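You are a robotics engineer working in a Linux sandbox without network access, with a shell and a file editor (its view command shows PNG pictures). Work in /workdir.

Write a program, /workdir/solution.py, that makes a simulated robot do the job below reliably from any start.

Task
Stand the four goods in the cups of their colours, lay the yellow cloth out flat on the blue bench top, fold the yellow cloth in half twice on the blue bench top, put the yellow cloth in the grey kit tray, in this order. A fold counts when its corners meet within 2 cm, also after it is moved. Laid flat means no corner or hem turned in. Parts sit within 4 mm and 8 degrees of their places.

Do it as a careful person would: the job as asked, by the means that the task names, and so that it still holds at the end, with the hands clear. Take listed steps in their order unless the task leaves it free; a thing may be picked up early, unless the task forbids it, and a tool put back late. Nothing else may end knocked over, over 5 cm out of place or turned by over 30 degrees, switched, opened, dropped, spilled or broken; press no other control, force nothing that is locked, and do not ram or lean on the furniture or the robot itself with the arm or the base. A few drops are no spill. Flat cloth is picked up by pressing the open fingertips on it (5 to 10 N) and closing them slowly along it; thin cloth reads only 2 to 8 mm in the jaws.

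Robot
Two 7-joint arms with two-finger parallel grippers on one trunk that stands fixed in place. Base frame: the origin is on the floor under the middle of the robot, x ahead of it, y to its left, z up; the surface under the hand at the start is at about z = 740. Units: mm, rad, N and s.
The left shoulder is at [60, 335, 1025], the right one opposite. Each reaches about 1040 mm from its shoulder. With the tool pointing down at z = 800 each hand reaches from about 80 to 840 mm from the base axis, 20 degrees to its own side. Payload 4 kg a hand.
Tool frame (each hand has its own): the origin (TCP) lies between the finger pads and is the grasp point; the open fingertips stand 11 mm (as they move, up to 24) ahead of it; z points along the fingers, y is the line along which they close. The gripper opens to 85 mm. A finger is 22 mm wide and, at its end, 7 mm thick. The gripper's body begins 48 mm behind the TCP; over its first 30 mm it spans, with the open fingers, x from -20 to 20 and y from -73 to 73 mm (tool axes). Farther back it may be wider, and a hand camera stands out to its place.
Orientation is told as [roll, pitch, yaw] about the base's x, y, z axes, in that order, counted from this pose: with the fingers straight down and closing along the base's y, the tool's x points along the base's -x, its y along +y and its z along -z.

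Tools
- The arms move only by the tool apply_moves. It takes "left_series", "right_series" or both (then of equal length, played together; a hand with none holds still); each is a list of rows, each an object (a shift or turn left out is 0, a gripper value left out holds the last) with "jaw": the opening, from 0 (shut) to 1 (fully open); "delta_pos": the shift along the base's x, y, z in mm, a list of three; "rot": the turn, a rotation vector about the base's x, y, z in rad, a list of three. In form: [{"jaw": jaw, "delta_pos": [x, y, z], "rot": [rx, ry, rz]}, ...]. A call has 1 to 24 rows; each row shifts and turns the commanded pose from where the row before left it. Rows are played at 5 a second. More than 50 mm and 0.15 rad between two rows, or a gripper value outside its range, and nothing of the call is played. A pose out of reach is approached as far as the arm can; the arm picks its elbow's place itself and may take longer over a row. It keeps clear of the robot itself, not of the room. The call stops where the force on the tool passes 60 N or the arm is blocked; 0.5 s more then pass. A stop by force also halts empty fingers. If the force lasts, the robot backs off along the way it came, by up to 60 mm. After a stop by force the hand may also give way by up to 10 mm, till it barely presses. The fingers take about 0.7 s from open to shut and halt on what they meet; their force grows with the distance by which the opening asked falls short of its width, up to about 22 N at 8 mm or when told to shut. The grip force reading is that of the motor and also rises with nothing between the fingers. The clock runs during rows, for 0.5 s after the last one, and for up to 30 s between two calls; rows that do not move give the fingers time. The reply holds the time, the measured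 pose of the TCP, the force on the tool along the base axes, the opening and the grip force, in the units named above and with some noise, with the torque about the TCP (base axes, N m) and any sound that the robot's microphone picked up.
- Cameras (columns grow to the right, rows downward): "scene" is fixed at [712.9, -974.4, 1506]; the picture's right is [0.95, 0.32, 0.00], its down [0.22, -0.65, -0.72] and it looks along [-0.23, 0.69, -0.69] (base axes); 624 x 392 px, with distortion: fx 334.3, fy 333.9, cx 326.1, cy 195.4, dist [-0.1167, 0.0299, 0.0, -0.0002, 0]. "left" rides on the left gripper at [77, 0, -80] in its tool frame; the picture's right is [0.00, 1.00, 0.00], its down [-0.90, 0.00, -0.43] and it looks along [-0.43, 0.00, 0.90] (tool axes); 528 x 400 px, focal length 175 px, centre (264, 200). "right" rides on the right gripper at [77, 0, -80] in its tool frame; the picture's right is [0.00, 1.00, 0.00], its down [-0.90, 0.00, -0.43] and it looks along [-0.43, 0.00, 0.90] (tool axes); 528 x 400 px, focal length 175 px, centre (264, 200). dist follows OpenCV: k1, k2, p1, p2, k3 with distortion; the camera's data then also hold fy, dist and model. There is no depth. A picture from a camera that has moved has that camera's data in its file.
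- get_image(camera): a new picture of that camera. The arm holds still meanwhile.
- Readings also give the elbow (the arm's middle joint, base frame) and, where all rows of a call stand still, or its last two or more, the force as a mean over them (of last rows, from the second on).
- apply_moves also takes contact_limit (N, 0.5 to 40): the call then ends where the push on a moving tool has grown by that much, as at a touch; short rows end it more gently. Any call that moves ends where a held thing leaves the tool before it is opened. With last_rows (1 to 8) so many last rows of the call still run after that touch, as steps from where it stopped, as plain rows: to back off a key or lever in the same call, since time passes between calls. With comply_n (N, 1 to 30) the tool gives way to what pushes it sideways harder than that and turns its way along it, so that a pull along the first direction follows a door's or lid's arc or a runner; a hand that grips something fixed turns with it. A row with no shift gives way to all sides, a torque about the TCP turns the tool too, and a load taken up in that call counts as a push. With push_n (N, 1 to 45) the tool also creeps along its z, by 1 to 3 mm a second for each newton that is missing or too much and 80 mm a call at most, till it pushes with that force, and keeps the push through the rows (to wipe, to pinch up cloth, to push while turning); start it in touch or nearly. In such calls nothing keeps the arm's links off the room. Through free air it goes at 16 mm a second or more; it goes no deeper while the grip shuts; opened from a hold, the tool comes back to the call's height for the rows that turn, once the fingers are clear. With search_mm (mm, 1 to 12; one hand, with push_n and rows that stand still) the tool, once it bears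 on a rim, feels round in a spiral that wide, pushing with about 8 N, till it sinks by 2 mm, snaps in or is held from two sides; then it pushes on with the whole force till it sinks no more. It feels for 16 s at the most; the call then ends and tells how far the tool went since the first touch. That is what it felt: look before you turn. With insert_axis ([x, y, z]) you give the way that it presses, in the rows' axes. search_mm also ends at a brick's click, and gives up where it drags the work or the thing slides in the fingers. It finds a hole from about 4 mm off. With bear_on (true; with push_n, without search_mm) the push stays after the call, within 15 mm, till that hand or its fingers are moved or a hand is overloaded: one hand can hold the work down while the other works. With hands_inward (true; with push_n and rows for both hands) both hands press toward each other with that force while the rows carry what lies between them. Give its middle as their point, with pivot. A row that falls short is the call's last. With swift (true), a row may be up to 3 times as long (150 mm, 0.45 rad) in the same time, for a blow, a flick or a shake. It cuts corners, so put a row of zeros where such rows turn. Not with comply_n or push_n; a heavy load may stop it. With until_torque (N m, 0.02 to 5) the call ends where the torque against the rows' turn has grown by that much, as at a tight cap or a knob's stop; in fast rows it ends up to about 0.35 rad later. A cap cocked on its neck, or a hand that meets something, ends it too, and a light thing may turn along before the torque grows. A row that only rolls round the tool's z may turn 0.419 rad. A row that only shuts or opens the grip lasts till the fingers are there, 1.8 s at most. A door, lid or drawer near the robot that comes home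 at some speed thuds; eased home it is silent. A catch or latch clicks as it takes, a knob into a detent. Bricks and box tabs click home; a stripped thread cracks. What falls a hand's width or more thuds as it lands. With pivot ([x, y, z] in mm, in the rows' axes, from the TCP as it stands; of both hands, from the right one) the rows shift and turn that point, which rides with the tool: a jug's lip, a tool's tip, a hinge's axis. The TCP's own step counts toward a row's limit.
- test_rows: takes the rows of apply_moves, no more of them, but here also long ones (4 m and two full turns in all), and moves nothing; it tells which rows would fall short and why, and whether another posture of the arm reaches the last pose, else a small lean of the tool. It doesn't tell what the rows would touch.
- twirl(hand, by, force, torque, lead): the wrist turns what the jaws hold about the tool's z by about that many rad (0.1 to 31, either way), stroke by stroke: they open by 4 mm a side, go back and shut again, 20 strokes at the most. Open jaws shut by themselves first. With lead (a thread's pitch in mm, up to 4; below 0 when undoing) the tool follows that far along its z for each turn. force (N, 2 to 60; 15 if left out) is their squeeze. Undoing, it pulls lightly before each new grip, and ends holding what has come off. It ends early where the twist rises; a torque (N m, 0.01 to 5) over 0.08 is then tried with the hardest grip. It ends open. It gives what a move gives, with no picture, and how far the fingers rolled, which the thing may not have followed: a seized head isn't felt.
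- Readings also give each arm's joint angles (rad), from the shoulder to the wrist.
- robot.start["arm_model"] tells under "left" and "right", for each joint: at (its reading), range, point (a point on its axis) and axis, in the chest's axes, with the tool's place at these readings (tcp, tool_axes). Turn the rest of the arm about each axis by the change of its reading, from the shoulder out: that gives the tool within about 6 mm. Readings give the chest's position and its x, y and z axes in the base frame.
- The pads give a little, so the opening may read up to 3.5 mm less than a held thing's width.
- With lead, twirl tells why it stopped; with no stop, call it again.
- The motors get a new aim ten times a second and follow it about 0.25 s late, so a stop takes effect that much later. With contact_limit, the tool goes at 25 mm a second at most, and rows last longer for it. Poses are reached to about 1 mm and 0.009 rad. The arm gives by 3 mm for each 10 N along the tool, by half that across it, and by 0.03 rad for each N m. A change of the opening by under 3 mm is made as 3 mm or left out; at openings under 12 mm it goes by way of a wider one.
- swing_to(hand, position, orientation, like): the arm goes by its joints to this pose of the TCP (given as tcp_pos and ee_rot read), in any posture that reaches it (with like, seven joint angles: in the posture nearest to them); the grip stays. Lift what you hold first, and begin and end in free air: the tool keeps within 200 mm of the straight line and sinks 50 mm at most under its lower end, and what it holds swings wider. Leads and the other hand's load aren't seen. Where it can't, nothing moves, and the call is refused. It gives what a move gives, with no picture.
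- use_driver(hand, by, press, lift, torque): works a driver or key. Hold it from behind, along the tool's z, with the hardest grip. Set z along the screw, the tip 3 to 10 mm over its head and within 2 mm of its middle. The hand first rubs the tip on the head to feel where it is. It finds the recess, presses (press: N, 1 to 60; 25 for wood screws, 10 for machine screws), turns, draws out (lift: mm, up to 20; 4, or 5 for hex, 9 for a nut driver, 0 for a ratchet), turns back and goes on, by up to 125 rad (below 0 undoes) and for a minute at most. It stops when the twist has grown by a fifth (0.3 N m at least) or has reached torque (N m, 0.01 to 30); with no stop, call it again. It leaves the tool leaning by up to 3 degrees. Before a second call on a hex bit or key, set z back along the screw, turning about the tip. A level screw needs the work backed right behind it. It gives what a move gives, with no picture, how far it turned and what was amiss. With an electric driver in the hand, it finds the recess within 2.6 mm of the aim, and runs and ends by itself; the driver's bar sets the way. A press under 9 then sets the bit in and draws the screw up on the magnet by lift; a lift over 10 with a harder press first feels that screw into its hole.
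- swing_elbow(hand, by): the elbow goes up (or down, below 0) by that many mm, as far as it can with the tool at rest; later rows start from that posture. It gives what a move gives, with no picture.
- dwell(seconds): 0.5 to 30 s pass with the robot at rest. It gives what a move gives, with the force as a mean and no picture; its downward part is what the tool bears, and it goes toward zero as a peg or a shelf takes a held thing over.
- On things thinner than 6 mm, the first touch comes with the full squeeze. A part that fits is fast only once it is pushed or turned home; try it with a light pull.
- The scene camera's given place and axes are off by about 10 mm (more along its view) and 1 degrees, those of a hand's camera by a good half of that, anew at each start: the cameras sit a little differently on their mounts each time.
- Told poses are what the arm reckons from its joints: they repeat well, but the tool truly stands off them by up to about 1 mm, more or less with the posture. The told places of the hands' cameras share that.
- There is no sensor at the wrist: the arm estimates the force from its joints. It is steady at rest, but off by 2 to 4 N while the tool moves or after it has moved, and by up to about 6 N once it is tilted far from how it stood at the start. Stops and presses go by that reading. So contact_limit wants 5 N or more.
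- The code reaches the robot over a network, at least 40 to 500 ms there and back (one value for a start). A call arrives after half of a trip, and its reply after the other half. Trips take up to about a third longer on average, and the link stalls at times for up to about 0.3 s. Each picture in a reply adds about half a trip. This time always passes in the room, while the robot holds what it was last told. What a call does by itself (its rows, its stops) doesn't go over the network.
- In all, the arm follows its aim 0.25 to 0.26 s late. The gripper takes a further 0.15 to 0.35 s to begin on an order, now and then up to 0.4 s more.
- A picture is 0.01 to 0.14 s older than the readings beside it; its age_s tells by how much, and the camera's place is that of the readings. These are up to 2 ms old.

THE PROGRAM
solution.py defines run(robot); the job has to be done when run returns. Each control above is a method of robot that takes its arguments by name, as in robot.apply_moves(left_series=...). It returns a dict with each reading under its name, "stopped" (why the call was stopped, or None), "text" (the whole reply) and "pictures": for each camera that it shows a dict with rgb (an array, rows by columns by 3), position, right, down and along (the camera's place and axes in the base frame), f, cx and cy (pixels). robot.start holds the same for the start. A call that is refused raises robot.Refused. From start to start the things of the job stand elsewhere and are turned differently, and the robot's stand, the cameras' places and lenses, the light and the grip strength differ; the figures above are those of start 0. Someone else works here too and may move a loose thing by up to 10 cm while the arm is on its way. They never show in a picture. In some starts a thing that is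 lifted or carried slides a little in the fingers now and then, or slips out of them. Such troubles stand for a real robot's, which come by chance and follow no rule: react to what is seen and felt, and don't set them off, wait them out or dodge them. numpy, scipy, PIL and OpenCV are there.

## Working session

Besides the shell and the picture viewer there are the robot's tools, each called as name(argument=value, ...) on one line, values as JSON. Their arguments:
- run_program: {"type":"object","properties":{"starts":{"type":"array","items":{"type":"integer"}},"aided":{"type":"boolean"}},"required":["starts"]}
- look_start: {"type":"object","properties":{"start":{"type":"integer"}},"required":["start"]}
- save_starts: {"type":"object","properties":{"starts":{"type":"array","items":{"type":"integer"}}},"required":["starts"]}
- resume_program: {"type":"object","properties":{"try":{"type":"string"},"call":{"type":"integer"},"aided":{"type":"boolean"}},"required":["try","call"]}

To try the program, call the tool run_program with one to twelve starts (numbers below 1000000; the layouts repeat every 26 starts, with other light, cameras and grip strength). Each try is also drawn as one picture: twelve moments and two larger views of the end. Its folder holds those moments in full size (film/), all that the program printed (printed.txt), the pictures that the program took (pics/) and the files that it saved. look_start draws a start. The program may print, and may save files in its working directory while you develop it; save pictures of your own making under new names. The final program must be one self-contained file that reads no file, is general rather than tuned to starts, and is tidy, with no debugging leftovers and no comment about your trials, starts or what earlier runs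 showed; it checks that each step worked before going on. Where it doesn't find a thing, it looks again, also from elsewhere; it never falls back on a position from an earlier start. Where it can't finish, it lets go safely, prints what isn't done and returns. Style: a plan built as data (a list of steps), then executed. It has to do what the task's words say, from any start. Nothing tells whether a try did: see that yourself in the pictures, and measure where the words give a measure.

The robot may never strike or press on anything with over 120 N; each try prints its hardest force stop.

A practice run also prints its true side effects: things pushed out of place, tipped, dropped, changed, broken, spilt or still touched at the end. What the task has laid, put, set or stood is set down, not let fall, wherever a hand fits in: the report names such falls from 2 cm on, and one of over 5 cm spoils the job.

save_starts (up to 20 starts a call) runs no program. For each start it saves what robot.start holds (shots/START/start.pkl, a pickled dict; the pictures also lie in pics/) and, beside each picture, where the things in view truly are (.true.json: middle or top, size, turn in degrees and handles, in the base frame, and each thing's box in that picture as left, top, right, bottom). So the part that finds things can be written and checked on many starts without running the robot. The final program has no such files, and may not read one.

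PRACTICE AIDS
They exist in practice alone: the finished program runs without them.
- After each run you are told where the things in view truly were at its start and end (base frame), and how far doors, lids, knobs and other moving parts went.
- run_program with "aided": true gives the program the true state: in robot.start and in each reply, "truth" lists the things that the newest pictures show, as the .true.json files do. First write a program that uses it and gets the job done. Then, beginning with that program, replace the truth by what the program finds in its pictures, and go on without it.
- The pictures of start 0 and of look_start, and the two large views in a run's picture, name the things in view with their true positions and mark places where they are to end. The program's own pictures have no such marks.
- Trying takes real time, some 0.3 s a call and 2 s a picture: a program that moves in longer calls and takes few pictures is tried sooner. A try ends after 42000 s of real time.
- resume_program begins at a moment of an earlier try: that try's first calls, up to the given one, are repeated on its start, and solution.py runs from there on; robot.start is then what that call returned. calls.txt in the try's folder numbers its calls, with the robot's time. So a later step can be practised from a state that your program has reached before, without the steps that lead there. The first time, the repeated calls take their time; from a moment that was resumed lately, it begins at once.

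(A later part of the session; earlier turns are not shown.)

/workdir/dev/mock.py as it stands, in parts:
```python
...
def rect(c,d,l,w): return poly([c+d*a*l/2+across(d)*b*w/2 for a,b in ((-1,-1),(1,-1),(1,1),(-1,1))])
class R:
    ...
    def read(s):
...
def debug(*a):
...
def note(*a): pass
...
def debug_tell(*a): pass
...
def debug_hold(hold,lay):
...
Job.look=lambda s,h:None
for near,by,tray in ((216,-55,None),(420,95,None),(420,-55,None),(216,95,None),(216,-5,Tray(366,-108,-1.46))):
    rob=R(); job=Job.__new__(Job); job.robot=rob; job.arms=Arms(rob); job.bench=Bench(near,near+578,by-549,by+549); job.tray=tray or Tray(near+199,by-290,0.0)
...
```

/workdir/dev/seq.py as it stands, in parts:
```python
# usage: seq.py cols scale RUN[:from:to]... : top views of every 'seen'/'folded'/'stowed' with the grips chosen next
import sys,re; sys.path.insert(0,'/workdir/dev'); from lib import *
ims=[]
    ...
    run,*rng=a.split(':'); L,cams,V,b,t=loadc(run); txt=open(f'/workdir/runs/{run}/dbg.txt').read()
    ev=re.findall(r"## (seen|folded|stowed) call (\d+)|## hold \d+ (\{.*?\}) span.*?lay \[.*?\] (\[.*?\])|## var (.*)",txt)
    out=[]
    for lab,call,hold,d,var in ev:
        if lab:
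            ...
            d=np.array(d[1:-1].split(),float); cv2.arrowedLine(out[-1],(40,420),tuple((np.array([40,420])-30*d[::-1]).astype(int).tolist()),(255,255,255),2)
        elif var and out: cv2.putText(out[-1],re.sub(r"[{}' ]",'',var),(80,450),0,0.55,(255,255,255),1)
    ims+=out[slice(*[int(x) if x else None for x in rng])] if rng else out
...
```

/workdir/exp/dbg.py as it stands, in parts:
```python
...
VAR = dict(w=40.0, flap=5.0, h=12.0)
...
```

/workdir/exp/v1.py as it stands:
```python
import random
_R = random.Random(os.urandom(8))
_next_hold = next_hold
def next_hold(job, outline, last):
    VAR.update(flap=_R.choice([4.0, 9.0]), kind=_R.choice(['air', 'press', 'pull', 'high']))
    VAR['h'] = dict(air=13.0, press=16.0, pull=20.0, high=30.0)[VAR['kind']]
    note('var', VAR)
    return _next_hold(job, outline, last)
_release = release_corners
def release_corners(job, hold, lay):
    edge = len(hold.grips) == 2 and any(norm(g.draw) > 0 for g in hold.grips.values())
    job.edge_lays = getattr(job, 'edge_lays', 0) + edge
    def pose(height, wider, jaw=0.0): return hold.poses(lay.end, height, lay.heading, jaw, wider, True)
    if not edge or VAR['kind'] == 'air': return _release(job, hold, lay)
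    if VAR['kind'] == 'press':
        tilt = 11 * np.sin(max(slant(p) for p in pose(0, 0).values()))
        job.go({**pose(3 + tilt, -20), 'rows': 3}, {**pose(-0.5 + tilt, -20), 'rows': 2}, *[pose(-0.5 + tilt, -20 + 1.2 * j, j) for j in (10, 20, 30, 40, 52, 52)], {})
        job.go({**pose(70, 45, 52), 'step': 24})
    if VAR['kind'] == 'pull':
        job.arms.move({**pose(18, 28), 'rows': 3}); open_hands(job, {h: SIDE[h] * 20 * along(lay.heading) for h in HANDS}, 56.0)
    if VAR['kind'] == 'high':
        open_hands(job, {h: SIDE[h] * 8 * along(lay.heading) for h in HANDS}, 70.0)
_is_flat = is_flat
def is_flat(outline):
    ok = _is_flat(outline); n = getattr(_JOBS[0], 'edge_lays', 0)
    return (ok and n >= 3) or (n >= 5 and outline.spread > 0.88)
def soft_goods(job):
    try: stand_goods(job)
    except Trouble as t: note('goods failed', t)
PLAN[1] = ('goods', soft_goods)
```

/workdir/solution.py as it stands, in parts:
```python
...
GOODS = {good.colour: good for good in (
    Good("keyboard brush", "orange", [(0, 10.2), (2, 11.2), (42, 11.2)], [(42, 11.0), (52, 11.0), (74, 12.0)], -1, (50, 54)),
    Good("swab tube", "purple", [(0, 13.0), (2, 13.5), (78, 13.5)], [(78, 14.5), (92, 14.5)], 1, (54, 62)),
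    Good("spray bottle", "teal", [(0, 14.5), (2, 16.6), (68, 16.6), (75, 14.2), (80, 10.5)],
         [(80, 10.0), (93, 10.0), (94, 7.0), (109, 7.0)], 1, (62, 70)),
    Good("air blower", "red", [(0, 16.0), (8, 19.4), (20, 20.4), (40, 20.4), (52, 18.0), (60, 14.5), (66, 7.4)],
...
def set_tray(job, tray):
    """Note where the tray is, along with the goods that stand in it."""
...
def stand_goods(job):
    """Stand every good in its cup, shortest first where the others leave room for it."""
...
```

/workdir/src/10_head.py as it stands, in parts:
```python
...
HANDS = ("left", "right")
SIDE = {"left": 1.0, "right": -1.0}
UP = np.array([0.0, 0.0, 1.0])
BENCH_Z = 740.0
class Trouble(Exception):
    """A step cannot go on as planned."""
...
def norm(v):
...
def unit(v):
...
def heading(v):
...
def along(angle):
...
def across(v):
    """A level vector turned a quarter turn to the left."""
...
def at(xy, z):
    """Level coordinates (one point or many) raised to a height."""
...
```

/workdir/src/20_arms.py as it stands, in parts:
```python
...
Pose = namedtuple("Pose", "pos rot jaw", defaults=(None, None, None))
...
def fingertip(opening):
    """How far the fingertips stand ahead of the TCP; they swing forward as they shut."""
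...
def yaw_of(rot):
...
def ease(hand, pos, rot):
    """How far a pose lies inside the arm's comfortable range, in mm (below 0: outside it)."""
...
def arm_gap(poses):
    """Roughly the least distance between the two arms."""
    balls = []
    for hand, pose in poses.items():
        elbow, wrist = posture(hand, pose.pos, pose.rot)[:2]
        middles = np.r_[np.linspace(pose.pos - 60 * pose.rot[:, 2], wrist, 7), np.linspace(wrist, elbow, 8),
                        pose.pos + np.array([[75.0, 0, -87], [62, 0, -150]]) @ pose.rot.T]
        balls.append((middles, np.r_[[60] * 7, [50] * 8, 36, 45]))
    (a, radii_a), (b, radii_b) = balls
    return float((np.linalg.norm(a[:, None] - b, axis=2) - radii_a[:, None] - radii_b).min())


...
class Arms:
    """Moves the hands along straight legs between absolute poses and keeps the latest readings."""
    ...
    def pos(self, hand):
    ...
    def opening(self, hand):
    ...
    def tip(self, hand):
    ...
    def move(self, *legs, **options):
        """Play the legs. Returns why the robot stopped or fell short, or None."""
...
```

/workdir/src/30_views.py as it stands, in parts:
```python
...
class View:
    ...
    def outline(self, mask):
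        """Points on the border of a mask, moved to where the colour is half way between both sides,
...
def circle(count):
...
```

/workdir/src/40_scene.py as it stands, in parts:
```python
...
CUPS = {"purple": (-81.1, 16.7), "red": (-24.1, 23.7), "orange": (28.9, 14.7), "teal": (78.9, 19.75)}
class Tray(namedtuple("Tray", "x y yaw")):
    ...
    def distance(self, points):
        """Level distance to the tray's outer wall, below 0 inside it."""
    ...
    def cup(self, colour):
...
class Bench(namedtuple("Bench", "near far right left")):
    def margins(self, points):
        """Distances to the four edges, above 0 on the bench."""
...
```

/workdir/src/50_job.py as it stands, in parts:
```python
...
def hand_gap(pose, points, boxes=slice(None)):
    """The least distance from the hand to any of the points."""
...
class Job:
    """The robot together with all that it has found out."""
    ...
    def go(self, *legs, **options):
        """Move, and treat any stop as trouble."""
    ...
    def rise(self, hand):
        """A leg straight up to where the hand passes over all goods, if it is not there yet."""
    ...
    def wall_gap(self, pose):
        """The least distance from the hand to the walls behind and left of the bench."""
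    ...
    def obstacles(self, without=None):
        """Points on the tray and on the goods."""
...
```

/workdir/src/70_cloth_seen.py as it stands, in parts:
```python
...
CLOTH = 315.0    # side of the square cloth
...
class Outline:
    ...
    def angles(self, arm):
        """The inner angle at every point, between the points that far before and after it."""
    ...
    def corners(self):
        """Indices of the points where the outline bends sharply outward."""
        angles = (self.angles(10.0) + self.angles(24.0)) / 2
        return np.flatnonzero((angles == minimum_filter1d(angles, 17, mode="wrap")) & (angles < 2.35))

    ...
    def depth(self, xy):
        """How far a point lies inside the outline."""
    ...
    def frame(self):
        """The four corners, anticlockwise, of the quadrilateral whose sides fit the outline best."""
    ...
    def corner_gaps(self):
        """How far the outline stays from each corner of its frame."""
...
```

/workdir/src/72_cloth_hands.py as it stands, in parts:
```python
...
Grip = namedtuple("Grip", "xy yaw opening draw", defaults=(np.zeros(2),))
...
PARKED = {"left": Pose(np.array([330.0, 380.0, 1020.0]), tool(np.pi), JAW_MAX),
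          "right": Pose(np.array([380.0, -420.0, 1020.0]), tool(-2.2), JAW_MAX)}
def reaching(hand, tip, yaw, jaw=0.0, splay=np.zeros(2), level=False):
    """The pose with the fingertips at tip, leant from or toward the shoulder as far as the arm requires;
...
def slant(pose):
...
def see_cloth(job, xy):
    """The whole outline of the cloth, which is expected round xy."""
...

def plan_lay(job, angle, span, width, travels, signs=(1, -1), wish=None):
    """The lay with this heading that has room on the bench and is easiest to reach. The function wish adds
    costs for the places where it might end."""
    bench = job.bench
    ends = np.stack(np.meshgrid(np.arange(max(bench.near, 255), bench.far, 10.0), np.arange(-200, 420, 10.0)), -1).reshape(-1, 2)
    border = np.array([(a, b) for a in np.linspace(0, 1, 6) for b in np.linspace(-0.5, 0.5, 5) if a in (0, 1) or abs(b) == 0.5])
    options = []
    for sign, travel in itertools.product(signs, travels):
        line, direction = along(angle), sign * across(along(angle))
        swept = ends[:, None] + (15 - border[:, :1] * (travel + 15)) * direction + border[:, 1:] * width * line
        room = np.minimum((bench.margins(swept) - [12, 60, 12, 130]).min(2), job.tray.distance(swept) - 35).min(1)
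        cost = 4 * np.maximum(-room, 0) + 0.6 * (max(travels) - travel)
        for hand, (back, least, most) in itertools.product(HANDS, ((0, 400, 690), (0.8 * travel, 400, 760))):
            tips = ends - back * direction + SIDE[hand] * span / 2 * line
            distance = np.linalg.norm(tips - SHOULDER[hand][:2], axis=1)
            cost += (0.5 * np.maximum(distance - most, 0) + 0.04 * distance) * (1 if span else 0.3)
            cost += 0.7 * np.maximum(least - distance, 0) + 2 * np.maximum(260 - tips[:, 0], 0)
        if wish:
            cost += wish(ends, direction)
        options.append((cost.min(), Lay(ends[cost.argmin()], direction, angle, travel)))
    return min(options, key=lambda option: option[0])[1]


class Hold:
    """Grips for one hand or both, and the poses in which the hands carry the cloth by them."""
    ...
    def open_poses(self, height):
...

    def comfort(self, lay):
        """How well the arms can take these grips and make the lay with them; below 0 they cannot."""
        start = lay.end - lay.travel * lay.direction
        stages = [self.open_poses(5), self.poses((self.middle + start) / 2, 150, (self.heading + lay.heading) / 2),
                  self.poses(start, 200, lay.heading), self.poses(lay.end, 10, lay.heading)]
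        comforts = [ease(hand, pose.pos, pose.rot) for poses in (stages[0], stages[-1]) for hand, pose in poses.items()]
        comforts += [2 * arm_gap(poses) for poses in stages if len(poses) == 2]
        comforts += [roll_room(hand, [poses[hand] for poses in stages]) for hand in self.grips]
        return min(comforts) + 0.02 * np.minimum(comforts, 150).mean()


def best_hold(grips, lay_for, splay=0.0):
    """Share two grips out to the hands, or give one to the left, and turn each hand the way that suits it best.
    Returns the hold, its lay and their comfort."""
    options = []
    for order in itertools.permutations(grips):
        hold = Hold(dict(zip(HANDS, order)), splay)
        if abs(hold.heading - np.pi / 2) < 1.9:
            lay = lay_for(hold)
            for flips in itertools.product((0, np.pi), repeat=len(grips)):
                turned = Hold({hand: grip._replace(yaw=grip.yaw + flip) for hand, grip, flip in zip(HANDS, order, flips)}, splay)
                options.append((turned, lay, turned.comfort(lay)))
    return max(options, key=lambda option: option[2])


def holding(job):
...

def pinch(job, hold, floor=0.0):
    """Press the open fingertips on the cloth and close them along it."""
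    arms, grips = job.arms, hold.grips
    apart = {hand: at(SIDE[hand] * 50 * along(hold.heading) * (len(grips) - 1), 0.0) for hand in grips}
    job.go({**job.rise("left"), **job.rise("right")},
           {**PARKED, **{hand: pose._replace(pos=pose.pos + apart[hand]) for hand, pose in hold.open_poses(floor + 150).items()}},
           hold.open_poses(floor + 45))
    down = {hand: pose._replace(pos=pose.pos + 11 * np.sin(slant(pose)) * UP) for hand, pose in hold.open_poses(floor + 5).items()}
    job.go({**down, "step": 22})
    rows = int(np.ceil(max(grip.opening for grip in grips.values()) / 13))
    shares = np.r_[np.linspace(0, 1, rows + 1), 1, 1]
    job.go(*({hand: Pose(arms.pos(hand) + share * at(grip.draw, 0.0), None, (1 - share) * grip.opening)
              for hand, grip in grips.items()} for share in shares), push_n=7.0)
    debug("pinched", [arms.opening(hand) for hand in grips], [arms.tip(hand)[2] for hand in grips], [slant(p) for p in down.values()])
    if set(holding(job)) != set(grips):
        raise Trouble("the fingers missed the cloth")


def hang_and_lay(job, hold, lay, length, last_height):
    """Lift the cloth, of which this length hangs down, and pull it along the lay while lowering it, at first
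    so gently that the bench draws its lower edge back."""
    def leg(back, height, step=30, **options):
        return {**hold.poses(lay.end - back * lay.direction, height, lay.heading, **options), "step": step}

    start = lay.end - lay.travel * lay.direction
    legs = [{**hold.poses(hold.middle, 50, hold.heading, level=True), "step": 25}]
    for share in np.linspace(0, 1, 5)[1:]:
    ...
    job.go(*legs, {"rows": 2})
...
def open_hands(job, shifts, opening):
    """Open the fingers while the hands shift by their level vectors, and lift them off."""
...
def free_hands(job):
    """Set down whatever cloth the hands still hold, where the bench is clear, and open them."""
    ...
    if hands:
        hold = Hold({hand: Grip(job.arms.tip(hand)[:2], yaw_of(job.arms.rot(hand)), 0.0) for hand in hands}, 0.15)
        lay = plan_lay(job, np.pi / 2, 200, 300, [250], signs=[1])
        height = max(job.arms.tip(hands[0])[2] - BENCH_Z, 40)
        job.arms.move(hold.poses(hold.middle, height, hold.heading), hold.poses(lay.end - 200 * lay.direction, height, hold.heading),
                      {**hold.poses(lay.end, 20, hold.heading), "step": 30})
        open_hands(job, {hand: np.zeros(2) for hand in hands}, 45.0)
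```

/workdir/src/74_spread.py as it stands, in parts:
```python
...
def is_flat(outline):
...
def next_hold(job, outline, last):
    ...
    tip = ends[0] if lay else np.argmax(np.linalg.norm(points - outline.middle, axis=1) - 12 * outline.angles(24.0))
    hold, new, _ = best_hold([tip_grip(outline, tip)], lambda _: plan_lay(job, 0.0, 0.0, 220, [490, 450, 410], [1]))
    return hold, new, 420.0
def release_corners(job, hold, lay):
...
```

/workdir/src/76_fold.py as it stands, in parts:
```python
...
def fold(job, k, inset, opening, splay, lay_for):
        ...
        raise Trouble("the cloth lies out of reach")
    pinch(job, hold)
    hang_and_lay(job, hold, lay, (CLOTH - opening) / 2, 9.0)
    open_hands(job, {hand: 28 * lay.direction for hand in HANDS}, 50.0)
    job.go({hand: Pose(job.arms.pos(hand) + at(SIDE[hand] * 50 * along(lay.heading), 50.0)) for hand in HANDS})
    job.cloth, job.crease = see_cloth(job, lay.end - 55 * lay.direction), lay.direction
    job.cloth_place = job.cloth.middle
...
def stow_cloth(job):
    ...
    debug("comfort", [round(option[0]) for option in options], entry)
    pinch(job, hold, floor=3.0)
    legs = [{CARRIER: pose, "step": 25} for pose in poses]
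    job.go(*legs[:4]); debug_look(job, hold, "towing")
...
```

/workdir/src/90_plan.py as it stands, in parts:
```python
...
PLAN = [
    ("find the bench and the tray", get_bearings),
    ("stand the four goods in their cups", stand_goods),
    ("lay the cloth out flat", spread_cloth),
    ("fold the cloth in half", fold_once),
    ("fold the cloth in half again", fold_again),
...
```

```bash
cd /workdir && python3 - <<'E'
p='src/20_arms.py'; s=open(p).read()
s=s.replace("np.r_[[60] * 7, [50] * 8, 36, 45]","np.r_[60, 60, 60, 62, 66, 70, 70, [60] * 8, 36, 45]")
open(p,'w').write(s)

p='src/70_cloth_seen.py'; s=open(p).read()
s=s.replace("""angles = (self.angles(10.0) + self.angles(24.0)) / 2
        return np.flatnonzero((angles == minimum_filter1d(angles, 17, mode="wrap")) & (angles < 2.35))""",
"""angles = (self.angles(10.0) + self.angles(24.0) + self.angles(44.0)) / 3
        return np.flatnonzero((angles == minimum_filter1d(angles, 17, mode="wrap")) & (angles < 2.5))""")
open(p,'w').write(s)

p='src/72_cloth_hands.py'; s=open(p).read()
s=s.replace("""room = np.minimum((bench.margins(swept) - [12, 60, 12, 130]).min(2), job.tray.distance(swept) - 35).min(1)""",
"""room = cloth_room(job, swept).min(1)""")
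s=s.replace('''def plan_lay(''','''def cloth_room(job, points):
    """How far points lie inside the part of the bench where the hands can work on the cloth."""
    cups = np.array([job.tray.cup(colour) for colour in CUPS])
    to_cups = np.linalg.norm(points[..., None, :] - cups, axis=-1).min(-1)
    return np.min([(job.bench.margins(points) - [20, 60, 12, 130]).min(-1), job.tray.distance(points) - 40, to_cups - 95], 0)


def clearance(job, poses):
    """How far the hands in these poses stay from the tray, the goods and the walls, less a margin."""
    points = job.obstacles()
    return min(min(hand_gap(pose, points[np.linalg.norm(points - pose.pos, axis=1) < 220]), job.wall_gap(pose) - 10) - 8
               for pose in poses)


def plan_lay(''')
s=s.replace("def comfort(self, lay):","def comfort(self, job, lay):")
s=s.replace("""        comforts += [2 * arm_gap(poses) for poses in stages if len(poses) == 2]
""","""        comforts += [2 * arm_gap(poses) for poses in stages + [self.open_poses(150)] if len(poses) == 2]
        comforts += [3 * clearance(job, poses.values()) for poses in (stages[0], stages[-1])]
""")
s=s.replace("def best_hold(grips, lay_for","def best_hold(job, grips, lay_for").replace("turned.comfort(lay)","turned.comfort(job, lay)")
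old=s[s.index("def pinch("):s.index("def hang_and_lay")]
new='''def approach(job, poses):
    """Bring the hands from above to just over these poses, and park a hand that has none."""
    apart = 40 * unit(poses["left"].pos - poses["right"].pos) if len(poses) == 2 else np.zeros(3)
    job.go({**job.rise("left"), **job.rise("right")},
           {**PARKED, **{hand: pose._replace(pos=pose.pos + SIDE[hand] * apart + 145 * UP) for hand, pose in poses.items()}},
           {hand: pose._replace(pos=pose.pos + 40 * UP) for hand, pose in poses.items()})
    job.go({**{hand: pose._replace(pos=pose.pos + 11 * np.sin(slant(pose)) * UP) for hand, pose in poses.items()}, "step": 22})


def pinch(job, hold, floor=0.0):
    """Press the open fingertips on the cloth and close them along it. Returns whether all grips took;
    if not, the hands let go."""
    arms, grips = job.arms, hold.grips
    approach(job, hold.open_poses(floor + 5))
    rows = int(np.ceil(max(grip.opening for grip in grips.values()) / 13))
    shares = np.r_[np.linspace(0, 1, rows + 1), 1, 1]
    if arms.move(*({hand: Pose(arms.pos(hand) + share * at(grip.draw, 0.0), None, (1 - share) * grip.opening)
                    for hand, grip in grips.items()} for share in shares), push_n=7.0):
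        arms.move({**{hand: Pose(jaw=0.0) for hand in grips}, "rows": 4}, push_n=7.0)
    debug("pinched", [arms.opening(hand) for hand in grips], [round(arms.tip(hand)[2]) for hand in grips])
    if set(holding(job)) == set(grips):
        return True
    open_hands(job, {hand: -at(grip.draw, 0.0)[:2] for hand, grip in grips.items()}, 50.0)
    return False


'''
s=s.replace(old,new)
old=s[s.index("        hold = Hold({hand: Grip(job.arms.tip(hand)[:2]"):]
new='''        hold = Hold({hand: Grip(job.arms.tip(hand)[:2], yaw_of(job.arms.rot(hand)), 0.0) for hand in hands}, 0.15)
        lay = plan_lay(job, np.pi / 2, 200, 300, [250], signs=[1])
        height = job.arms.tip(hands[0])[2] - BENCH_Z
        if height > 70:
            job.arms.move(hold.poses(hold.middle, height, hold.heading), hold.poses(lay.end - 200 * lay.direction, height, hold.heading),
                          {**hold.poses(lay.end, 20, hold.heading), "step": 30})
        open_hands(job, {hand: np.zeros(2) for hand in hands}, 45.0)
'''
s=s.replace(old,new)
open(p,'w').write(s)

p='src/76_fold.py'; s=open(p).read()
s=s.replace("best_hold(grips,","best_hold(job, grips,").replace("    pinch(job, hold)\n","    if not pinch(job, hold):\n        raise Trouble(\"the fingers missed the cloth\")\n").replace("    pinch(job, hold, floor=3.0)\n","    if not pinch(job, hold, floor=3.0):\n        raise Trouble(\"the fingers missed the cloth\")\n")
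open(p,'w').write(s)
p='src/74_spread.py'; s=open(p).read()
s=s.replace("best_hold(grips,","best_hold(job, grips,").replace("best_hold([tip","best_hold(job, [tip")
s=s.replace("""            pinch(job, hold)
            hang_and_lay(job, hold, lay, length, VAR["h"])
            release_corners(job, hold, lay)
            last, job.cloth_place = (hold, lay), lay.end - length / 2 * lay.direction
""","""            if pinch(job, hold):
                hang_and_lay(job, hold, lay, length, VAR["h"])
                release_corners(job, hold, lay)
                last, job.cloth_place = (hold, lay), lay.end - length / 2 * lay.direction
""")
open(p,'w').write(s)

open('src/73_smooth.py','w').write('''# ---------------------------------------------------------------- smoothing the cloth with the fingertips

def stroke_poses(hand, way, yaw):
    """Poses of one orientation with the shut fingertips just above the places along a way."""
    rot = max((reaching(hand, at(xy, BENCH_Z), yaw) for xy in way), key=slant).rot
    return [Pose(at(xy, BENCH_Z + 5) - rot[:, 2] * fingertip(0.0), rot, 0.0) for xy in way]


def plan_stroke(job, ways):
    """Share two ways out to the hands and turn each hand as suits it best. Returns the comfort and the poses."""
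    options = []
    for order in itertools.permutations(ways):
        choices = {}
        for hand, way in zip(HANDS, order):
            turns = []
            for twist in np.arange(8) * np.pi / 4:
                poses = stroke_poses(hand, way, heading(way[-1] - way[0]) + twist)
                comfort = min(30.0, 3 * clearance(job, poses), *(ease(hand, pose.pos, pose.rot) for pose in poses))
                turns.append((comfort - 6 * abs(np.cos(twist)) - 25 * slant(poses[0]) - 100 * (comfort < 0), poses))
            choices[hand] = sorted(turns, key=lambda option: -option[0])[:3]
        for (first, left), (second, right) in itertools.product(*choices.values()):
            gap = min(arm_gap({"left": a, "right": b}) for a, b in zip(left, right))
            options.append((first + second + min(gap, 20) - 100 * (gap < 0), {"left": left, "right": right}))
    return max(options, key=lambda option: option[0])


def stroke(job, ways, force):
    """Press the fingertips of both hands on the cloth and draw them along two ways. Returns whether the arms could."""
    comfort, poses = plan_stroke(job, ways)
    debug_stroke(ways, comfort, poses)
    if comfort < -50:
        return False
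    approach(job, {hand: path[0] for hand, path in poses.items()})
    job.go({hand: Pose() for hand in HANDS}, push_n=force)
    shifts = {hand: job.arms.pos(hand) - path[0].pos for hand, path in poses.items()}
    job.go(*({**{hand: Pose(path[k].pos + shifts[hand]) for hand, path in poses.items()}, "step": 15}
             for k in range(1, len(ways[0]))), push_n=force)
    job.go({**{hand: Pose(job.arms.pos(hand) + 60 * UP) for hand in HANDS}, "step": 30})
    return True


def corner_spot(outline, k, depth):
    """The place nearest to the frame's corner k that lies this deep inside the outline."""
    corner = outline.frame[k % 4]
    grid = corner + np.stack(np.meshgrid(*[np.arange(-120.0, 121, 3)] * 2), -1).reshape(-1, 2)
    for xy in grid[np.argsort(np.linalg.norm(grid - corner, axis=1))]:
        if outline.depth(xy) >= depth:
            return xy
    return outline.middle


def tow(job, outline, k, distance):
    """Draw the cloth along by the corners of side k, which straightens what trails and rolls out what is turned under there."""
    first, second = (corner_spot(outline, k + j, 15.0) for j in (0, 1))
    edge = unit(second - first)
    outward = -across(edge)
    wider = np.clip((CLOTH - 30 - norm(second - first)) / 2 + 2, 0, 12) * edge
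    ways = [[xy, xy + distance / 2 * outward + side * wider, xy + distance * outward + side * wider] for xy, side in ((first, -1), (second, 1))]
    return stroke(job, ways, VAR["f"])


def wipe(job, outline, k):
    """Wipe from within outward over corner k and the opposite one."""
    corners = outline.frame[[k % 4, (k + 2) % 4]]
    return stroke(job, [[corner + share * unit(corner - corners.mean(0)) for share in (-85, 5)] for corner in corners], VAR["f"])
''')
open('exp/dbg.py','a').write('''def debug_stroke(ways, comfort, poses):
    note('stroke', np.round(ways).astype(int).tolist(), 'comfort', comfort, [round(slant(p[0]), 2) for p in poses.values()])
''')
open('exp/v2.py','w').write('''import random
_R = random.Random(os.urandom(8))
_LIMIT = 640
_next_hold = next_hold
def next_hold(job, outline, last):
    VAR.update(w=_R.choice([40.0, 46.0]), flap=_R.choice([4.0, 9.0]), h=13.0, f=_R.choice([4.0, 7.0]))
    note('var', VAR)
    return _next_hold(job, outline, last)
def spread_cloth(job):
    last = None, None
    def look():
        o = see_cloth(job, job.cloth_place); job.cloth_place = o.middle; debug_tell(job, "seen", o); is_flat(o); return o
    def tow_to(o, d):
        k = int(np.argmax([-across(unit(o.frame[(j + 1) % 4] - o.frame[j])) @ d for j in range(4)]))
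        out = -across(unit(o.frame[(k + 1) % 4] - o.frame[k]))
        for dist in (110, 80, 50):
            if cloth_room(job, o.frame[[k, (k + 1) % 4]] + dist * out).min() > -12 and tow(job, o, k, dist):
                job.cloth_place = o.middle + dist * out
                return look()
        return o
    def wipe_k(o, k): return look() if wipe(job, o, k) else o
    while True:
        try:
            o = look()
            if o.spread > 0.72 and last[1] is not None:
                d = last[1].direction
                acts = [lambda o: tow_to(o, -d), lambda o: tow_to(o, np.array([0, 1.0])), lambda o: tow_to(o, np.array([0, -1.0])), lambda o: tow_to(o, d)]
                wipes = [lambda o: wipe_k(o, 0), lambda o: wipe_k(o, 1)]
                j = _R.choice([0, 1, 3])
                for act in acts[:j] + wipes + acts[j:]:
                    o = act(o)
                    if o.spread > 0.985 and o.corner_gaps.max() < 6: break
            hold, lay, length = next_hold(job, o, last)
            debug_hold(hold, lay)
            if pinch(job, hold):
                hang_and_lay(job, hold, lay, length, VAR["h"])
                release_corners(job, hold, lay)
                last, job.cloth_place = (hold, lay), lay.end - length / 2 * lay.direction
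        except Trouble as trouble:
            note(f"The cloth needs another try: {trouble}.")
            free_hands(job)
def debug_look(job, hold, label): pass
def soft_goods(job):
    try: stand_goods(job)
    except Trouble as t: note('goods failed', t)
PLAN[1] = ('goods', soft_goods); PLAN[2] = ('spread', spread_cloth)
''')
p='dev/seq.py'; s=open(p).read()
s=s.replace('''|## var (.*)",txt)''','''|## var (.*)|## stroke (\\[.*\\]) comfort (\\S+)",txt)''').replace("for lab,call,hold,d,var in ev:","for lab,call,hold,d,var,ways,comf in ev:")
s=s.replace("        elif var and out:","""        elif ways and out and float(comf)>-50:
            for w in np.array(eval(ways)):
                px=lambda q:tuple(int(x) for x in (c+230-q)[::-1]); cv2.circle(out[-1],px(w[0]),7,(0,0,255),2); cv2.line(out[-1],px(w[0]),px(w[-1]),(0,0,255),1)
        elif var and out:""")
open(p,'w').write(s)
E
dev/build.sh exp/dbg.py exp/v2.py
cat > dev/t_stroke.py <<'E'
import sys,time; sys.path.insert(0,'/workdir/dev')
src=open('/workdir/dev/mock.py').read(); exec(src[:src.index('for near,by,tray')])
def debug_stroke(ways, comfort, poses): print('   ',np.round(ways[0][0]),np.round(ways[1][0]),np.round(ways[0][-1]-ways[0][0]),round(comfort),[round(slant(p[0]),2) for p in poses.values()])
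VAR['f']=5.
for near,by,tray in ((216,-55,None),(420,95,None),(420,-55,None),(216,95,None)):
    rob=R(); job=Job.__new__(Job); job.robot=rob; job.arms=Arms(rob); job.bench=Bench(near,near+578,by-549,by+549); job.tray=tray or Tray(near+199,by-290,0.0)
    job.goods={}; job.seated=set(GOODS); set_tray(job,job.tray); print(job.bench)
    o=rect(np.array([max(near,280)+200.,by+50]),along(0.05),310,310); t=time.time()
    for k in range(4): tow(job,o,k,80)
    for k in range(2): wipe(job,o,k)
    print(time.time()-t,{k:round(float(v),2) for k,v in rob.worst.items() if v<(0.15 if k[1:] in('bend','roll') else 12 if k[1:]!='low' else -1)})
E
python3 dev/t_stroke.py
```

```text
Bench(near=216, far=794, right=-604, left=494)
    [335. 127.] [ 348. -150.] [-80.   2.] 44 [0.08, 0.12]
    [ 348. -150.] [ 625. -137.] [ -2. -80.] -83 [0.0, 0.0]
    [ 625. -137.] [612. 140.] [80. -2.] 74 [0.0, 0.0]
    [612. 140.] [335. 127.] [ 2. 80.] 80 [0.0, 0.0]
    [380.  85.] [580. -95.] [-67.  60.] 61 [0.04, 0.0]
    [ 390. -105.] [570.  95.] [-60. -67.] 60 [0.0, 0.04]
0.9893617630004883 {'gap': -21.17}
Bench(near=420, far=998, right=-454, left=644)
    [475. 277.] [488.   0.] [-80.   2.] 71 [0.04, 0.0]
    [488.   0.] [765.  13.] [ -2. -80.] -130 [0.36, 0.0]
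    [765.  13.] [752. 290.] [80. -2.] 36 [0.2, 0.48]
    [752. 290.] [475. 277.] [ 2. 80.] 33 [0.0, 0.28]
    [520. 235.] [720.  55.] [-67.  60.] 59 [0.0, 0.28]
    [530.  45.] [710. 245.] [-60. -67.] 59 [0.0, 0.0]
1.1730594635009766 {'lspan': 7.0, 'rspan': 7.0, 'gap': -47.03}
Bench(near=420, far=998, right=-604, left=494)
    [475. 127.] [ 488. -150.] [-80.   2.] 80 [0.0, 0.0]
    [ 488. -150.] [ 765. -137.] [ -2. -80.] -124 [0.64, 0.0]
    [ 765. -137.] [752. 140.] [80. -2.] 42 [0.28, 0.32]
    [752. 140.] [475. 127.] [ 2. 80.] 46 [0.0, 0.56]
    [520.  85.] [720. -95.] [-67.  60.] 59 [0.0, 0.12]
    [ 530. -105.] [710.  95.] [-60. -67.] 63 [0.08, 0.0]
1.095611572265625 {'rspan': 7.0}
Bench(near=216, far=794, right=-454, left=644)
    [335. 277.] [348.   0.] [-80.   2.] 65 [0.28, 0.0]
    [348.   0.] [625.  13.] [ -2. -80.] -83 [0.0, 0.0]
    [625.  13.] [612. 290.] [80. -2.] 63 [0.0, 0.08]
    [612. 290.] [335. 277.] [ 2. 80.] 66 [0.0, 0.12]
    [380. 235.] [580.  55.] [-67.  60.] 68 [0.0, 0.0]
    [390.  45.] [570. 245.] [-60. -67.] 80 [0.0, 0.0]
1.0131711959838867 {'rspan': 7.0, 'gap': -51.11}
```

run_program(starts=[26,29,30,34,38,40,41,42], aided=true)

```text
start 26: the program ran to its end; ended at 640 s after 268 calls; force stops 0; side effects: ck cloth is still touched; picture: runs/020_start26/film.png
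truly, at the start (base frame, mm): teal spray bottle middle [541.0, -56.0, 794.0], turned -56.0 degrees; orange keyboard brush middle [745.0, -133.0, 779.0], turned 116.0 degrees; red air blower middle [387.0, -106.0, 796.0], turned -158.0 degrees; purple swab tube middle [469.0, -104.0, 786.0], turned 141.0 degrees; yellow cloth middle [554.0, 109.0, 761.0], its own corners [[528.0, 75.0, 741.0], [626.0, 55.0, 741.0], [534.0, 49.0, 741.0], [510.0, 249.0, 741.0]], 24% lying open; blue bench top top [555.0, -55.0, 740.0], turned -90.0 degrees; grey kit tray top [429.0, -345.0, 744.0], turned -90.0 degrees; grey kit tray middle [465.0, -345.0, 755.0], turned -90.0 degrees
truly, at the end (base frame, mm): teal spray bottle middle [571.0, -266.0, 798.0], turned -78.0 degrees; orange keyboard brush middle [572.0, -317.0, 783.0], turned 149.0 degrees; red air blower middle [571.0, -371.0, 800.0], turned 2.0 degrees; purple swab tube middle [571.0, -426.0, 790.0], turned 147.0 degrees; yellow cloth middle [533.0, 179.0, 743.0], its own corners [[480.0, -33.0, 745.0], [730.0, 117.0, 741.0], [581.0, 315.0, 748.0], [333.0, 231.0, 745.0]], 83% lying open; blue bench top top [555.0, -55.0, 740.0], turned -90.0 degrees; grey kit tray top [429.0, -345.0, 744.0], turned -90.0 degrees; grey kit tray middle [465.0, -345.0, 755.0], turned -90.0 degrees
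CRASH

start 29: the program ran to its end; ended at 641 s after 227 calls; force stops 0; side effects: ck cloth is still touched; picture: runs/020_start29/film.png
truly, at the start (base frame, mm): teal spray bottle middle [714.0, -79.0, 794.0], turned 163.0 degrees; orange keyboard brush middle [592.0, -41.0, 779.0], turned 65.0 degrees; red air blower middle [823.0, -162.0, 796.0], turned 114.0 degrees; purple swab tube middle [428.0, -155.0, 786.0], turned -10.0 degrees; yellow cloth middle [603.0, 101.0, 760.0], its own corners [[558.0, 76.0, 741.0], [634.0, 20.0, 741.0], [564.0, 50.0, 765.0], [645.0, 255.0, 742.0]], 24% lying open; blue bench top top [655.0, -55.0, 740.0], turned -90.0 degrees; grey kit tray top [529.0, -345.0, 744.0], turned -90.0 degrees; grey kit tray middle [565.0, -345.0, 755.0], turned -90.0 degrees
truly, at the end (base frame, mm): teal spray bottle middle [670.0, -267.0, 798.0], turned -13.0 degrees; orange keyboard brush middle [671.0, -315.0, 783.0], turned 38.0 degrees; red air blower middle [672.0, -370.0, 800.0], turned -51.0 degrees; purple swab tube middle [672.0, -425.0, 790.0], turned -45.0 degrees; yellow cloth middle [448.0, 16.0, 747.0], its own corners [[575.0, 15.0, 742.0], [442.0, 88.0, 757.0], [554.0, 41.0, 741.0], [442.0, -126.0, 755.0]], 36% lying open; blue bench top top [655.0, -55.0, 740.0], turned -90.0 degrees; grey kit tray top [529.0, -345.0, 744.0], turned -90.0 degrees; grey kit tray middle [565.0, -345.0, 755.0], turned -90.0 degrees
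CRASH

start 30: the program ran to its end; ended at 642 s after 342 calls; force stops 0; side effects: ck cloth on the floor; picture: runs/020_start30/film.png
truly, at the start (base frame, mm): teal spray bottle middle [599.0, -152.0, 794.0], turned 38.0 degrees; orange keyboard brush middle [658.0, -190.0, 779.0], turned -27.0 degrees; red air blower middle [806.0, -264.0, 796.0], turned 120.0 degrees; purple swab tube middle [409.0, -172.0, 786.0], turned -106.0 degrees; yellow cloth middle [564.0, 165.0, 763.0], its own corners [[519.0, 130.0, 741.0], [600.0, 76.0, 741.0], [526.0, 100.0, 776.0], [579.0, 299.0, 742.0]], 22% lying open; blue bench top top [655.0, -55.0, 740.0], turned -90.0 degrees; grey kit tray top [529.0, -345.0, 744.0], turned -90.0 degrees; grey kit tray middle [565.0, -345.0, 755.0], turned -90.0 degrees
truly, at the end (base frame, mm): teal spray bottle middle [675.0, -269.0, 798.0], turned 25.0 degrees; orange keyboard brush middle [674.0, -319.0, 783.0], turned -39.0 degrees; red air blower middle [671.0, -373.0, 800.0], turned -59.0 degrees; purple swab tube middle [671.0, -431.0, 790.0], turned -138.0 degrees; yellow cloth middle [366.0, -227.0, 12.0], its own corners [[259.0, -278.0, 10.0], [218.0, -229.0, 10.0], [452.0, -124.0, 1.0], [448.0, -265.0, 5.0]], 36% lying open; blue bench top top [655.0, -55.0, 740.0], turned -90.0 degrees; grey kit tray top [531.0, -346.0, 744.0], turned -91.0 degrees; grey kit tray middle [567.0, -347.0, 755.0], turned -91.0 degrees
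CRASH

start 34: the program ran to its end; ended at 642 s after 256 calls; force stops 0; side effects: none; picture: runs/020_start34/film.png
truly, at the start (base frame, mm): teal spray bottle middle [716.0, -56.0, 794.0], turned 64.0 degrees; orange keyboard brush middle [436.0, -91.0, 779.0], turned 45.0 degrees; red air blower middle [586.0, -94.0, 796.0], turned 13.0 degrees; purple swab tube middle [507.0, -74.0, 786.0], turned -93.0 degrees; yellow cloth middle [658.0, 193.0, 761.0], its own corners [[617.0, 186.0, 741.0], [704.0, 122.0, 741.0], [680.0, 87.0, 785.0], [694.0, 327.0, 742.0]], 22% lying open; blue bench top top [655.0, -5.0, 740.0], turned -90.0 degrees; grey kit tray top [529.0, -295.0, 744.0], turned -90.0 degrees; grey kit tray middle [565.0, -295.0, 755.0], turned -90.0 degrees
truly, at the end (base frame, mm): teal spray bottle middle [671.0, -216.0, 798.0], turned -108.0 degrees; orange keyboard brush middle [671.0, -266.0, 783.0], turned -3.0 degrees; red air blower middle [672.0, -320.0, 800.0], turned 1.0 degrees; purple swab tube middle [671.0, -376.0, 790.0], turned -129.0 degrees; yellow cloth middle [566.0, 61.0, 744.0], its own corners [[459.0, 217.0, 742.0], [436.0, -72.0, 747.0], [728.0, -95.0, 742.0], [672.0, 201.0, 741.0]], 75% lying open; blue bench top top [655.0, -5.0, 740.0], turned -90.0 degrees; grey kit tray top [529.0, -295.0, 744.0], turned -90.0 degrees; grey kit tray middle [565.0, -295.0, 755.0], turned -90.0 degrees
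CRASH

start 38: the program ran to its end; ended at 652 s after 237 calls; force stops 0; side effects: ck cloth is still touched; picture: runs/020_start38/film.png
truly, at the start (base frame, mm): teal spray bottle middle [655.0, 109.0, 794.0], turned -40.0 degrees; orange keyboard brush middle [593.0, -32.0, 779.0], turned 96.0 degrees; red air blower middle [764.0, -57.0, 796.0], turned 41.0 degrees; purple swab tube middle [395.0, -7.0, 786.0], turned 70.0 degrees; yellow cloth middle [595.0, 271.0, 760.0], its own corners [[552.0, 288.0, 741.0], [593.0, 195.0, 741.0], [553.0, 233.0, 779.0], [686.0, 379.0, 744.0]], 22% lying open; blue bench top top [605.0, 95.0, 740.0], turned -90.0 degrees; grey kit tray top [479.0, -195.0, 744.0], turned -90.0 degrees; grey kit tray middle [515.0, -195.0, 755.0], turned -90.0 degrees
truly, at the end (base frame, mm): teal spray bottle middle [620.0, -116.0, 798.0], turned 145.0 degrees; orange keyboard brush middle [622.0, -167.0, 783.0], turned 83.0 degrees; red air blower middle [621.0, -219.0, 800.0], turned -130.0 degrees; purple swab tube middle [621.0, -276.0, 790.0], turned 20.0 degrees; yellow cloth middle [419.0, 289.0, 750.0], its own corners [[384.0, 186.0, 741.0], [402.0, 449.0, 764.0], [372.0, 173.0, 741.0], [424.0, 203.0, 740.0]], 27% lying open; blue bench top top [605.0, 95.0, 740.0], turned -90.0 degrees; grey kit tray top [479.0, -195.0, 744.0], turned -90.0 degrees; grey kit tray middle [515.0, -195.0, 755.0], turned -90.0 degrees
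CRASH

start 40: the program ran to its end; ended at 642 s after 298 calls; force stops 0; side effects: ck cloth on the floor; picture: runs/020_start40/film.png
truly, at the start (base frame, mm): teal spray bottle middle [811.0, -53.0, 794.0], turned 133.0 degrees; orange keyboard brush middle [524.0, -102.0, 779.0], turned 43.0 degrees; red air blower middle [426.0, 30.0, 796.0], turned -60.0 degrees; purple swab tube middle [660.0, -46.0, 786.0], turned 167.0 degrees; yellow cloth middle [527.0, 192.0, 759.0], its own corners [[497.0, 177.0, 741.0], [581.0, 122.0, 741.0], [487.0, 145.0, 772.0], [559.0, 321.0, 744.0]], 22% lying open; blue bench top top [655.0, -5.0, 740.0], turned -90.0 degrees; grey kit tray top [529.0, -295.0, 744.0], turned -90.0 degrees; grey kit tray middle [565.0, -295.0, 755.0], turned -90.0 degrees
truly, at the end (base frame, mm): teal spray bottle middle [671.0, -215.0, 798.0], turned -14.0 degrees; orange keyboard brush middle [671.0, -266.0, 783.0], turned 24.0 degrees; red air blower middle [672.0, -320.0, 800.0], turned -91.0 degrees; purple swab tube middle [672.0, -377.0, 790.0], turned 137.0 degrees; yellow cloth middle [208.0, 392.0, 8.0], its own corners [[209.0, 326.0, 1.0], [58.0, 324.0, 1.0], [115.0, 520.0, 39.0], [291.0, 294.0, 12.0]], 45% lying open; blue bench top top [655.0, -5.0, 740.0], turned -90.0 degrees; grey kit tray top [529.0, -295.0, 744.0], turned -90.0 degrees; grey kit tray middle [565.0, -295.0, 755.0], turned -90.0 degrees
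CRASH

start 41: the program ran to its end; ended at 644 s after 344 calls; force stops 0; side effects: ck cloth is still touched; picture: runs/020_start41/film.png
truly, at the start (base frame, mm): teal spray bottle middle [746.0, -191.0, 794.0], turned 146.0 degrees; orange keyboard brush middle [544.0, -49.0, 779.0], turned 50.0 degrees; red air blower middle [670.0, -112.0, 796.0], turned 5.0 degrees; purple swab tube middle [431.0, -112.0, 786.0], turned -174.0 degrees; yellow cloth middle [556.0, 253.0, 764.0], its own corners [[506.0, 234.0, 742.0], [565.0, 178.0, 741.0], [491.0, 220.0, 760.0], [631.0, 355.0, 741.0]], 20% lying open; blue bench top top [605.0, -5.0, 740.0], turned -90.0 degrees; grey kit tray top [479.0, -295.0, 744.0], turned -90.0 degrees; grey kit tray middle [515.0, -295.0, 755.0], turned -90.0 degrees
truly, at the end (base frame, mm): teal spray bottle middle [620.0, -221.0, 798.0], turned 148.0 degrees; orange keyboard brush middle [621.0, -271.0, 783.0], turned 27.0 degrees; red air blower middle [621.0, -324.0, 800.0], turned -3.0 degrees; purple swab tube middle [619.0, -381.0, 790.0], turned 142.0 degrees; yellow cloth middle [306.0, 342.0, 846.0], its own corners [[321.0, 277.0, 782.0], [315.0, 344.0, 1083.0], [398.0, 399.0, 790.0], [253.0, 338.0, 651.0]], 13% lying open; blue bench top top [605.0, -5.0, 740.0], turned -90.0 degrees; grey kit tray top [478.0, -298.0, 744.0], turned -91.0 degrees; grey kit tray middle [514.0, -299.0, 755.0], turned -91.0 degrees
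CRASH

start 42: the program ran to its end; ended at 643 s after 270 calls; force stops 0; side effects: ck cloth is still touched; picture: runs/020_start42/film.png
truly, at the start (base frame, mm): teal spray bottle middle [603.0, -130.0, 794.0], turned 12.0 degrees; orange keyboard brush middle [453.0, -68.0, 779.0], turned 108.0 degrees; red air blower middle [515.0, -25.0, 796.0], turned 63.0 degrees; purple swab tube middle [290.0, -95.0, 786.0], turned -126.0 degrees; yellow cloth middle [408.0, 183.0, 764.0], its own corners [[361.0, 175.0, 741.0], [419.0, 99.0, 741.0], [348.0, 143.0, 758.0], [491.0, 298.0, 742.0]], 21% lying open; blue bench top top [505.0, -5.0, 740.0], turned -90.0 degrees; grey kit tray top [379.0, -295.0, 744.0], turned -90.0 degrees; grey kit tray middle [415.0, -295.0, 755.0], turned -90.0 degrees
truly, at the end (base frame, mm): teal spray bottle middle [520.0, -218.0, 798.0], turned 5.0 degrees; orange keyboard brush middle [521.0, -267.0, 783.0], turned 47.0 degrees; red air blower middle [521.0, -322.0, 800.0], turned 42.0 degrees; purple swab tube middle [520.0, -379.0, 790.0], turned -177.0 degrees; yellow cloth middle [568.0, 50.0, 746.0], its own corners [[443.0, 207.0, 743.0], [427.0, -96.0, 741.0], [714.0, -75.0, 741.0], [682.0, 92.0, 745.0]], 77% lying open; blue bench top top [505.0, -5.0, 740.0], turned -90.0 degrees; grey kit tray top [379.0, -296.0, 744.0], turned -90.0 degrees; grey kit tray middle [415.0, -296.0, 755.0], turned -90.0 degrees
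CRASH
```

```bash
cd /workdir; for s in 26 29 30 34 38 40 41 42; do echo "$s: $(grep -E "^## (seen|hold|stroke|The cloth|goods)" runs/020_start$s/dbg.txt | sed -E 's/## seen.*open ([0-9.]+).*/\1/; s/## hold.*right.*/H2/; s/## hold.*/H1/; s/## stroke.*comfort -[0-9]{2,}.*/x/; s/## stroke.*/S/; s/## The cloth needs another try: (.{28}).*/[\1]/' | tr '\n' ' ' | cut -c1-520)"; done
```

```text
26: 0.24 H1 0.49 H2 0.46 H1 0.24 H2 0.25 H2 0.25 H2 0.25 H1 0.25 H1 0.36 H2 0.34 H2 0.55 H2 0.82 S 0.31 x S 0.36 H1 0.27 H1 0.43 H2 0.47 H2 0.72 S 0.87 S 0.86 S 0.92 S 0.89 S 
29: 0.24 H1 0.46 H2 0.46 H2 0.45 H2 0.42 H2 0.38 H2 0.37 H1 0.33 H2 0.46 H2 0.44 H2 0.43 H2 0.41 H2 0.36 H2 0.41 H1 0.23 H1 0.37 H2 0.43 H2 
30: 0.22 H1 0.41 H2 0.43 H2 0.64 H2 0.89 S 0.80 S 0.88 S 0.93 S 0.98 H2 0.83 S 0.83 x S 0.86 S 0.90 S ## The cloth needs another try: the cloth was not found. ## The cloth needs another try: the cloth was not found. ## The cloth needs another try: the cloth was not found. ## The cloth needs another try: the cloth was not found. ## The cloth needs another try: the cloth was not found. ## The cloth needs another try: the cloth was not found. ## The cloth needs another try: the cloth was not found. ## The cloth needs anot
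34: 0.22 H1 0.23 H1 0.32 H1 0.29 H2 0.32 H2 0.69 H2 0.79 S 0.65 S 0.82 S 0.90 S 0.96 S 0.96 H2 0.90 S 0.98 x x S 0.99 S 0.97 S 0.76 S 0.79 S 0.93 H2 0.79 S 0.83 S 0.75 S 
38: 0.22 H1 0.49 H2 0.46 H2 0.44 H1 0.33 H2 0.42 H2 0.42 H2 0.43 H2 0.42 H2 0.43 H1 0.29 H2 0.32 H2 0.35 H2 0.36 H2 0.35 H2 0.37 H2 0.35 H1 0.30 H2 
40: 0.22 H1 0.44 H2 0.47 H2 0.46 H2 0.72 S 0.86 S ## The cloth needs another try: the cloth was not found. ## The cloth needs another try: the cloth was not found. ## The cloth needs another try: the cloth was not found. ## The cloth needs another try: the cloth was not found. ## The cloth needs another try: the cloth was not found. ## The cloth needs another try: the cloth was not found. ## The cloth needs another try: the cloth was not found. ## The cloth needs another try: the cloth was not found. ## The cloth needs
41: 0.20 H1 0.39 H2 0.33 H2 0.72 S 0.87 S 0.87 S 0.90 S 0.77 S 0.28 H1 0.37 H2 0.34 H2 0.33 H2 0.54 H2 0.80 S 0.13 x S 0.13 H1 0.13 x x H1 [left hand out of reach, appr] 0.13 x x H1 [left hand out of reach, appr] 0.13 x x H1 [left hand out of reach, appr] 
42: 0.21 H1 0.42 H1 0.51 H2 0.40 H1 0.43 H2 0.50 H1 0.29 H2 0.70 H2 0.85 S 0.98 S 0.99 S 1.00 H2 0.84 S 0.93 S 0.95 S 0.95 x x S 0.99 H2 0.90 S 0.77 S 0.57 S 0.84 S 0.95 S 0.96 H2 
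```

```bash
cd /workdir && python3 dev/seq.py 7 0.5 020_start42:7:21 020_start34:6:20 020_start30:4:11 020_start41:3:10
```

```text
(no output)
```

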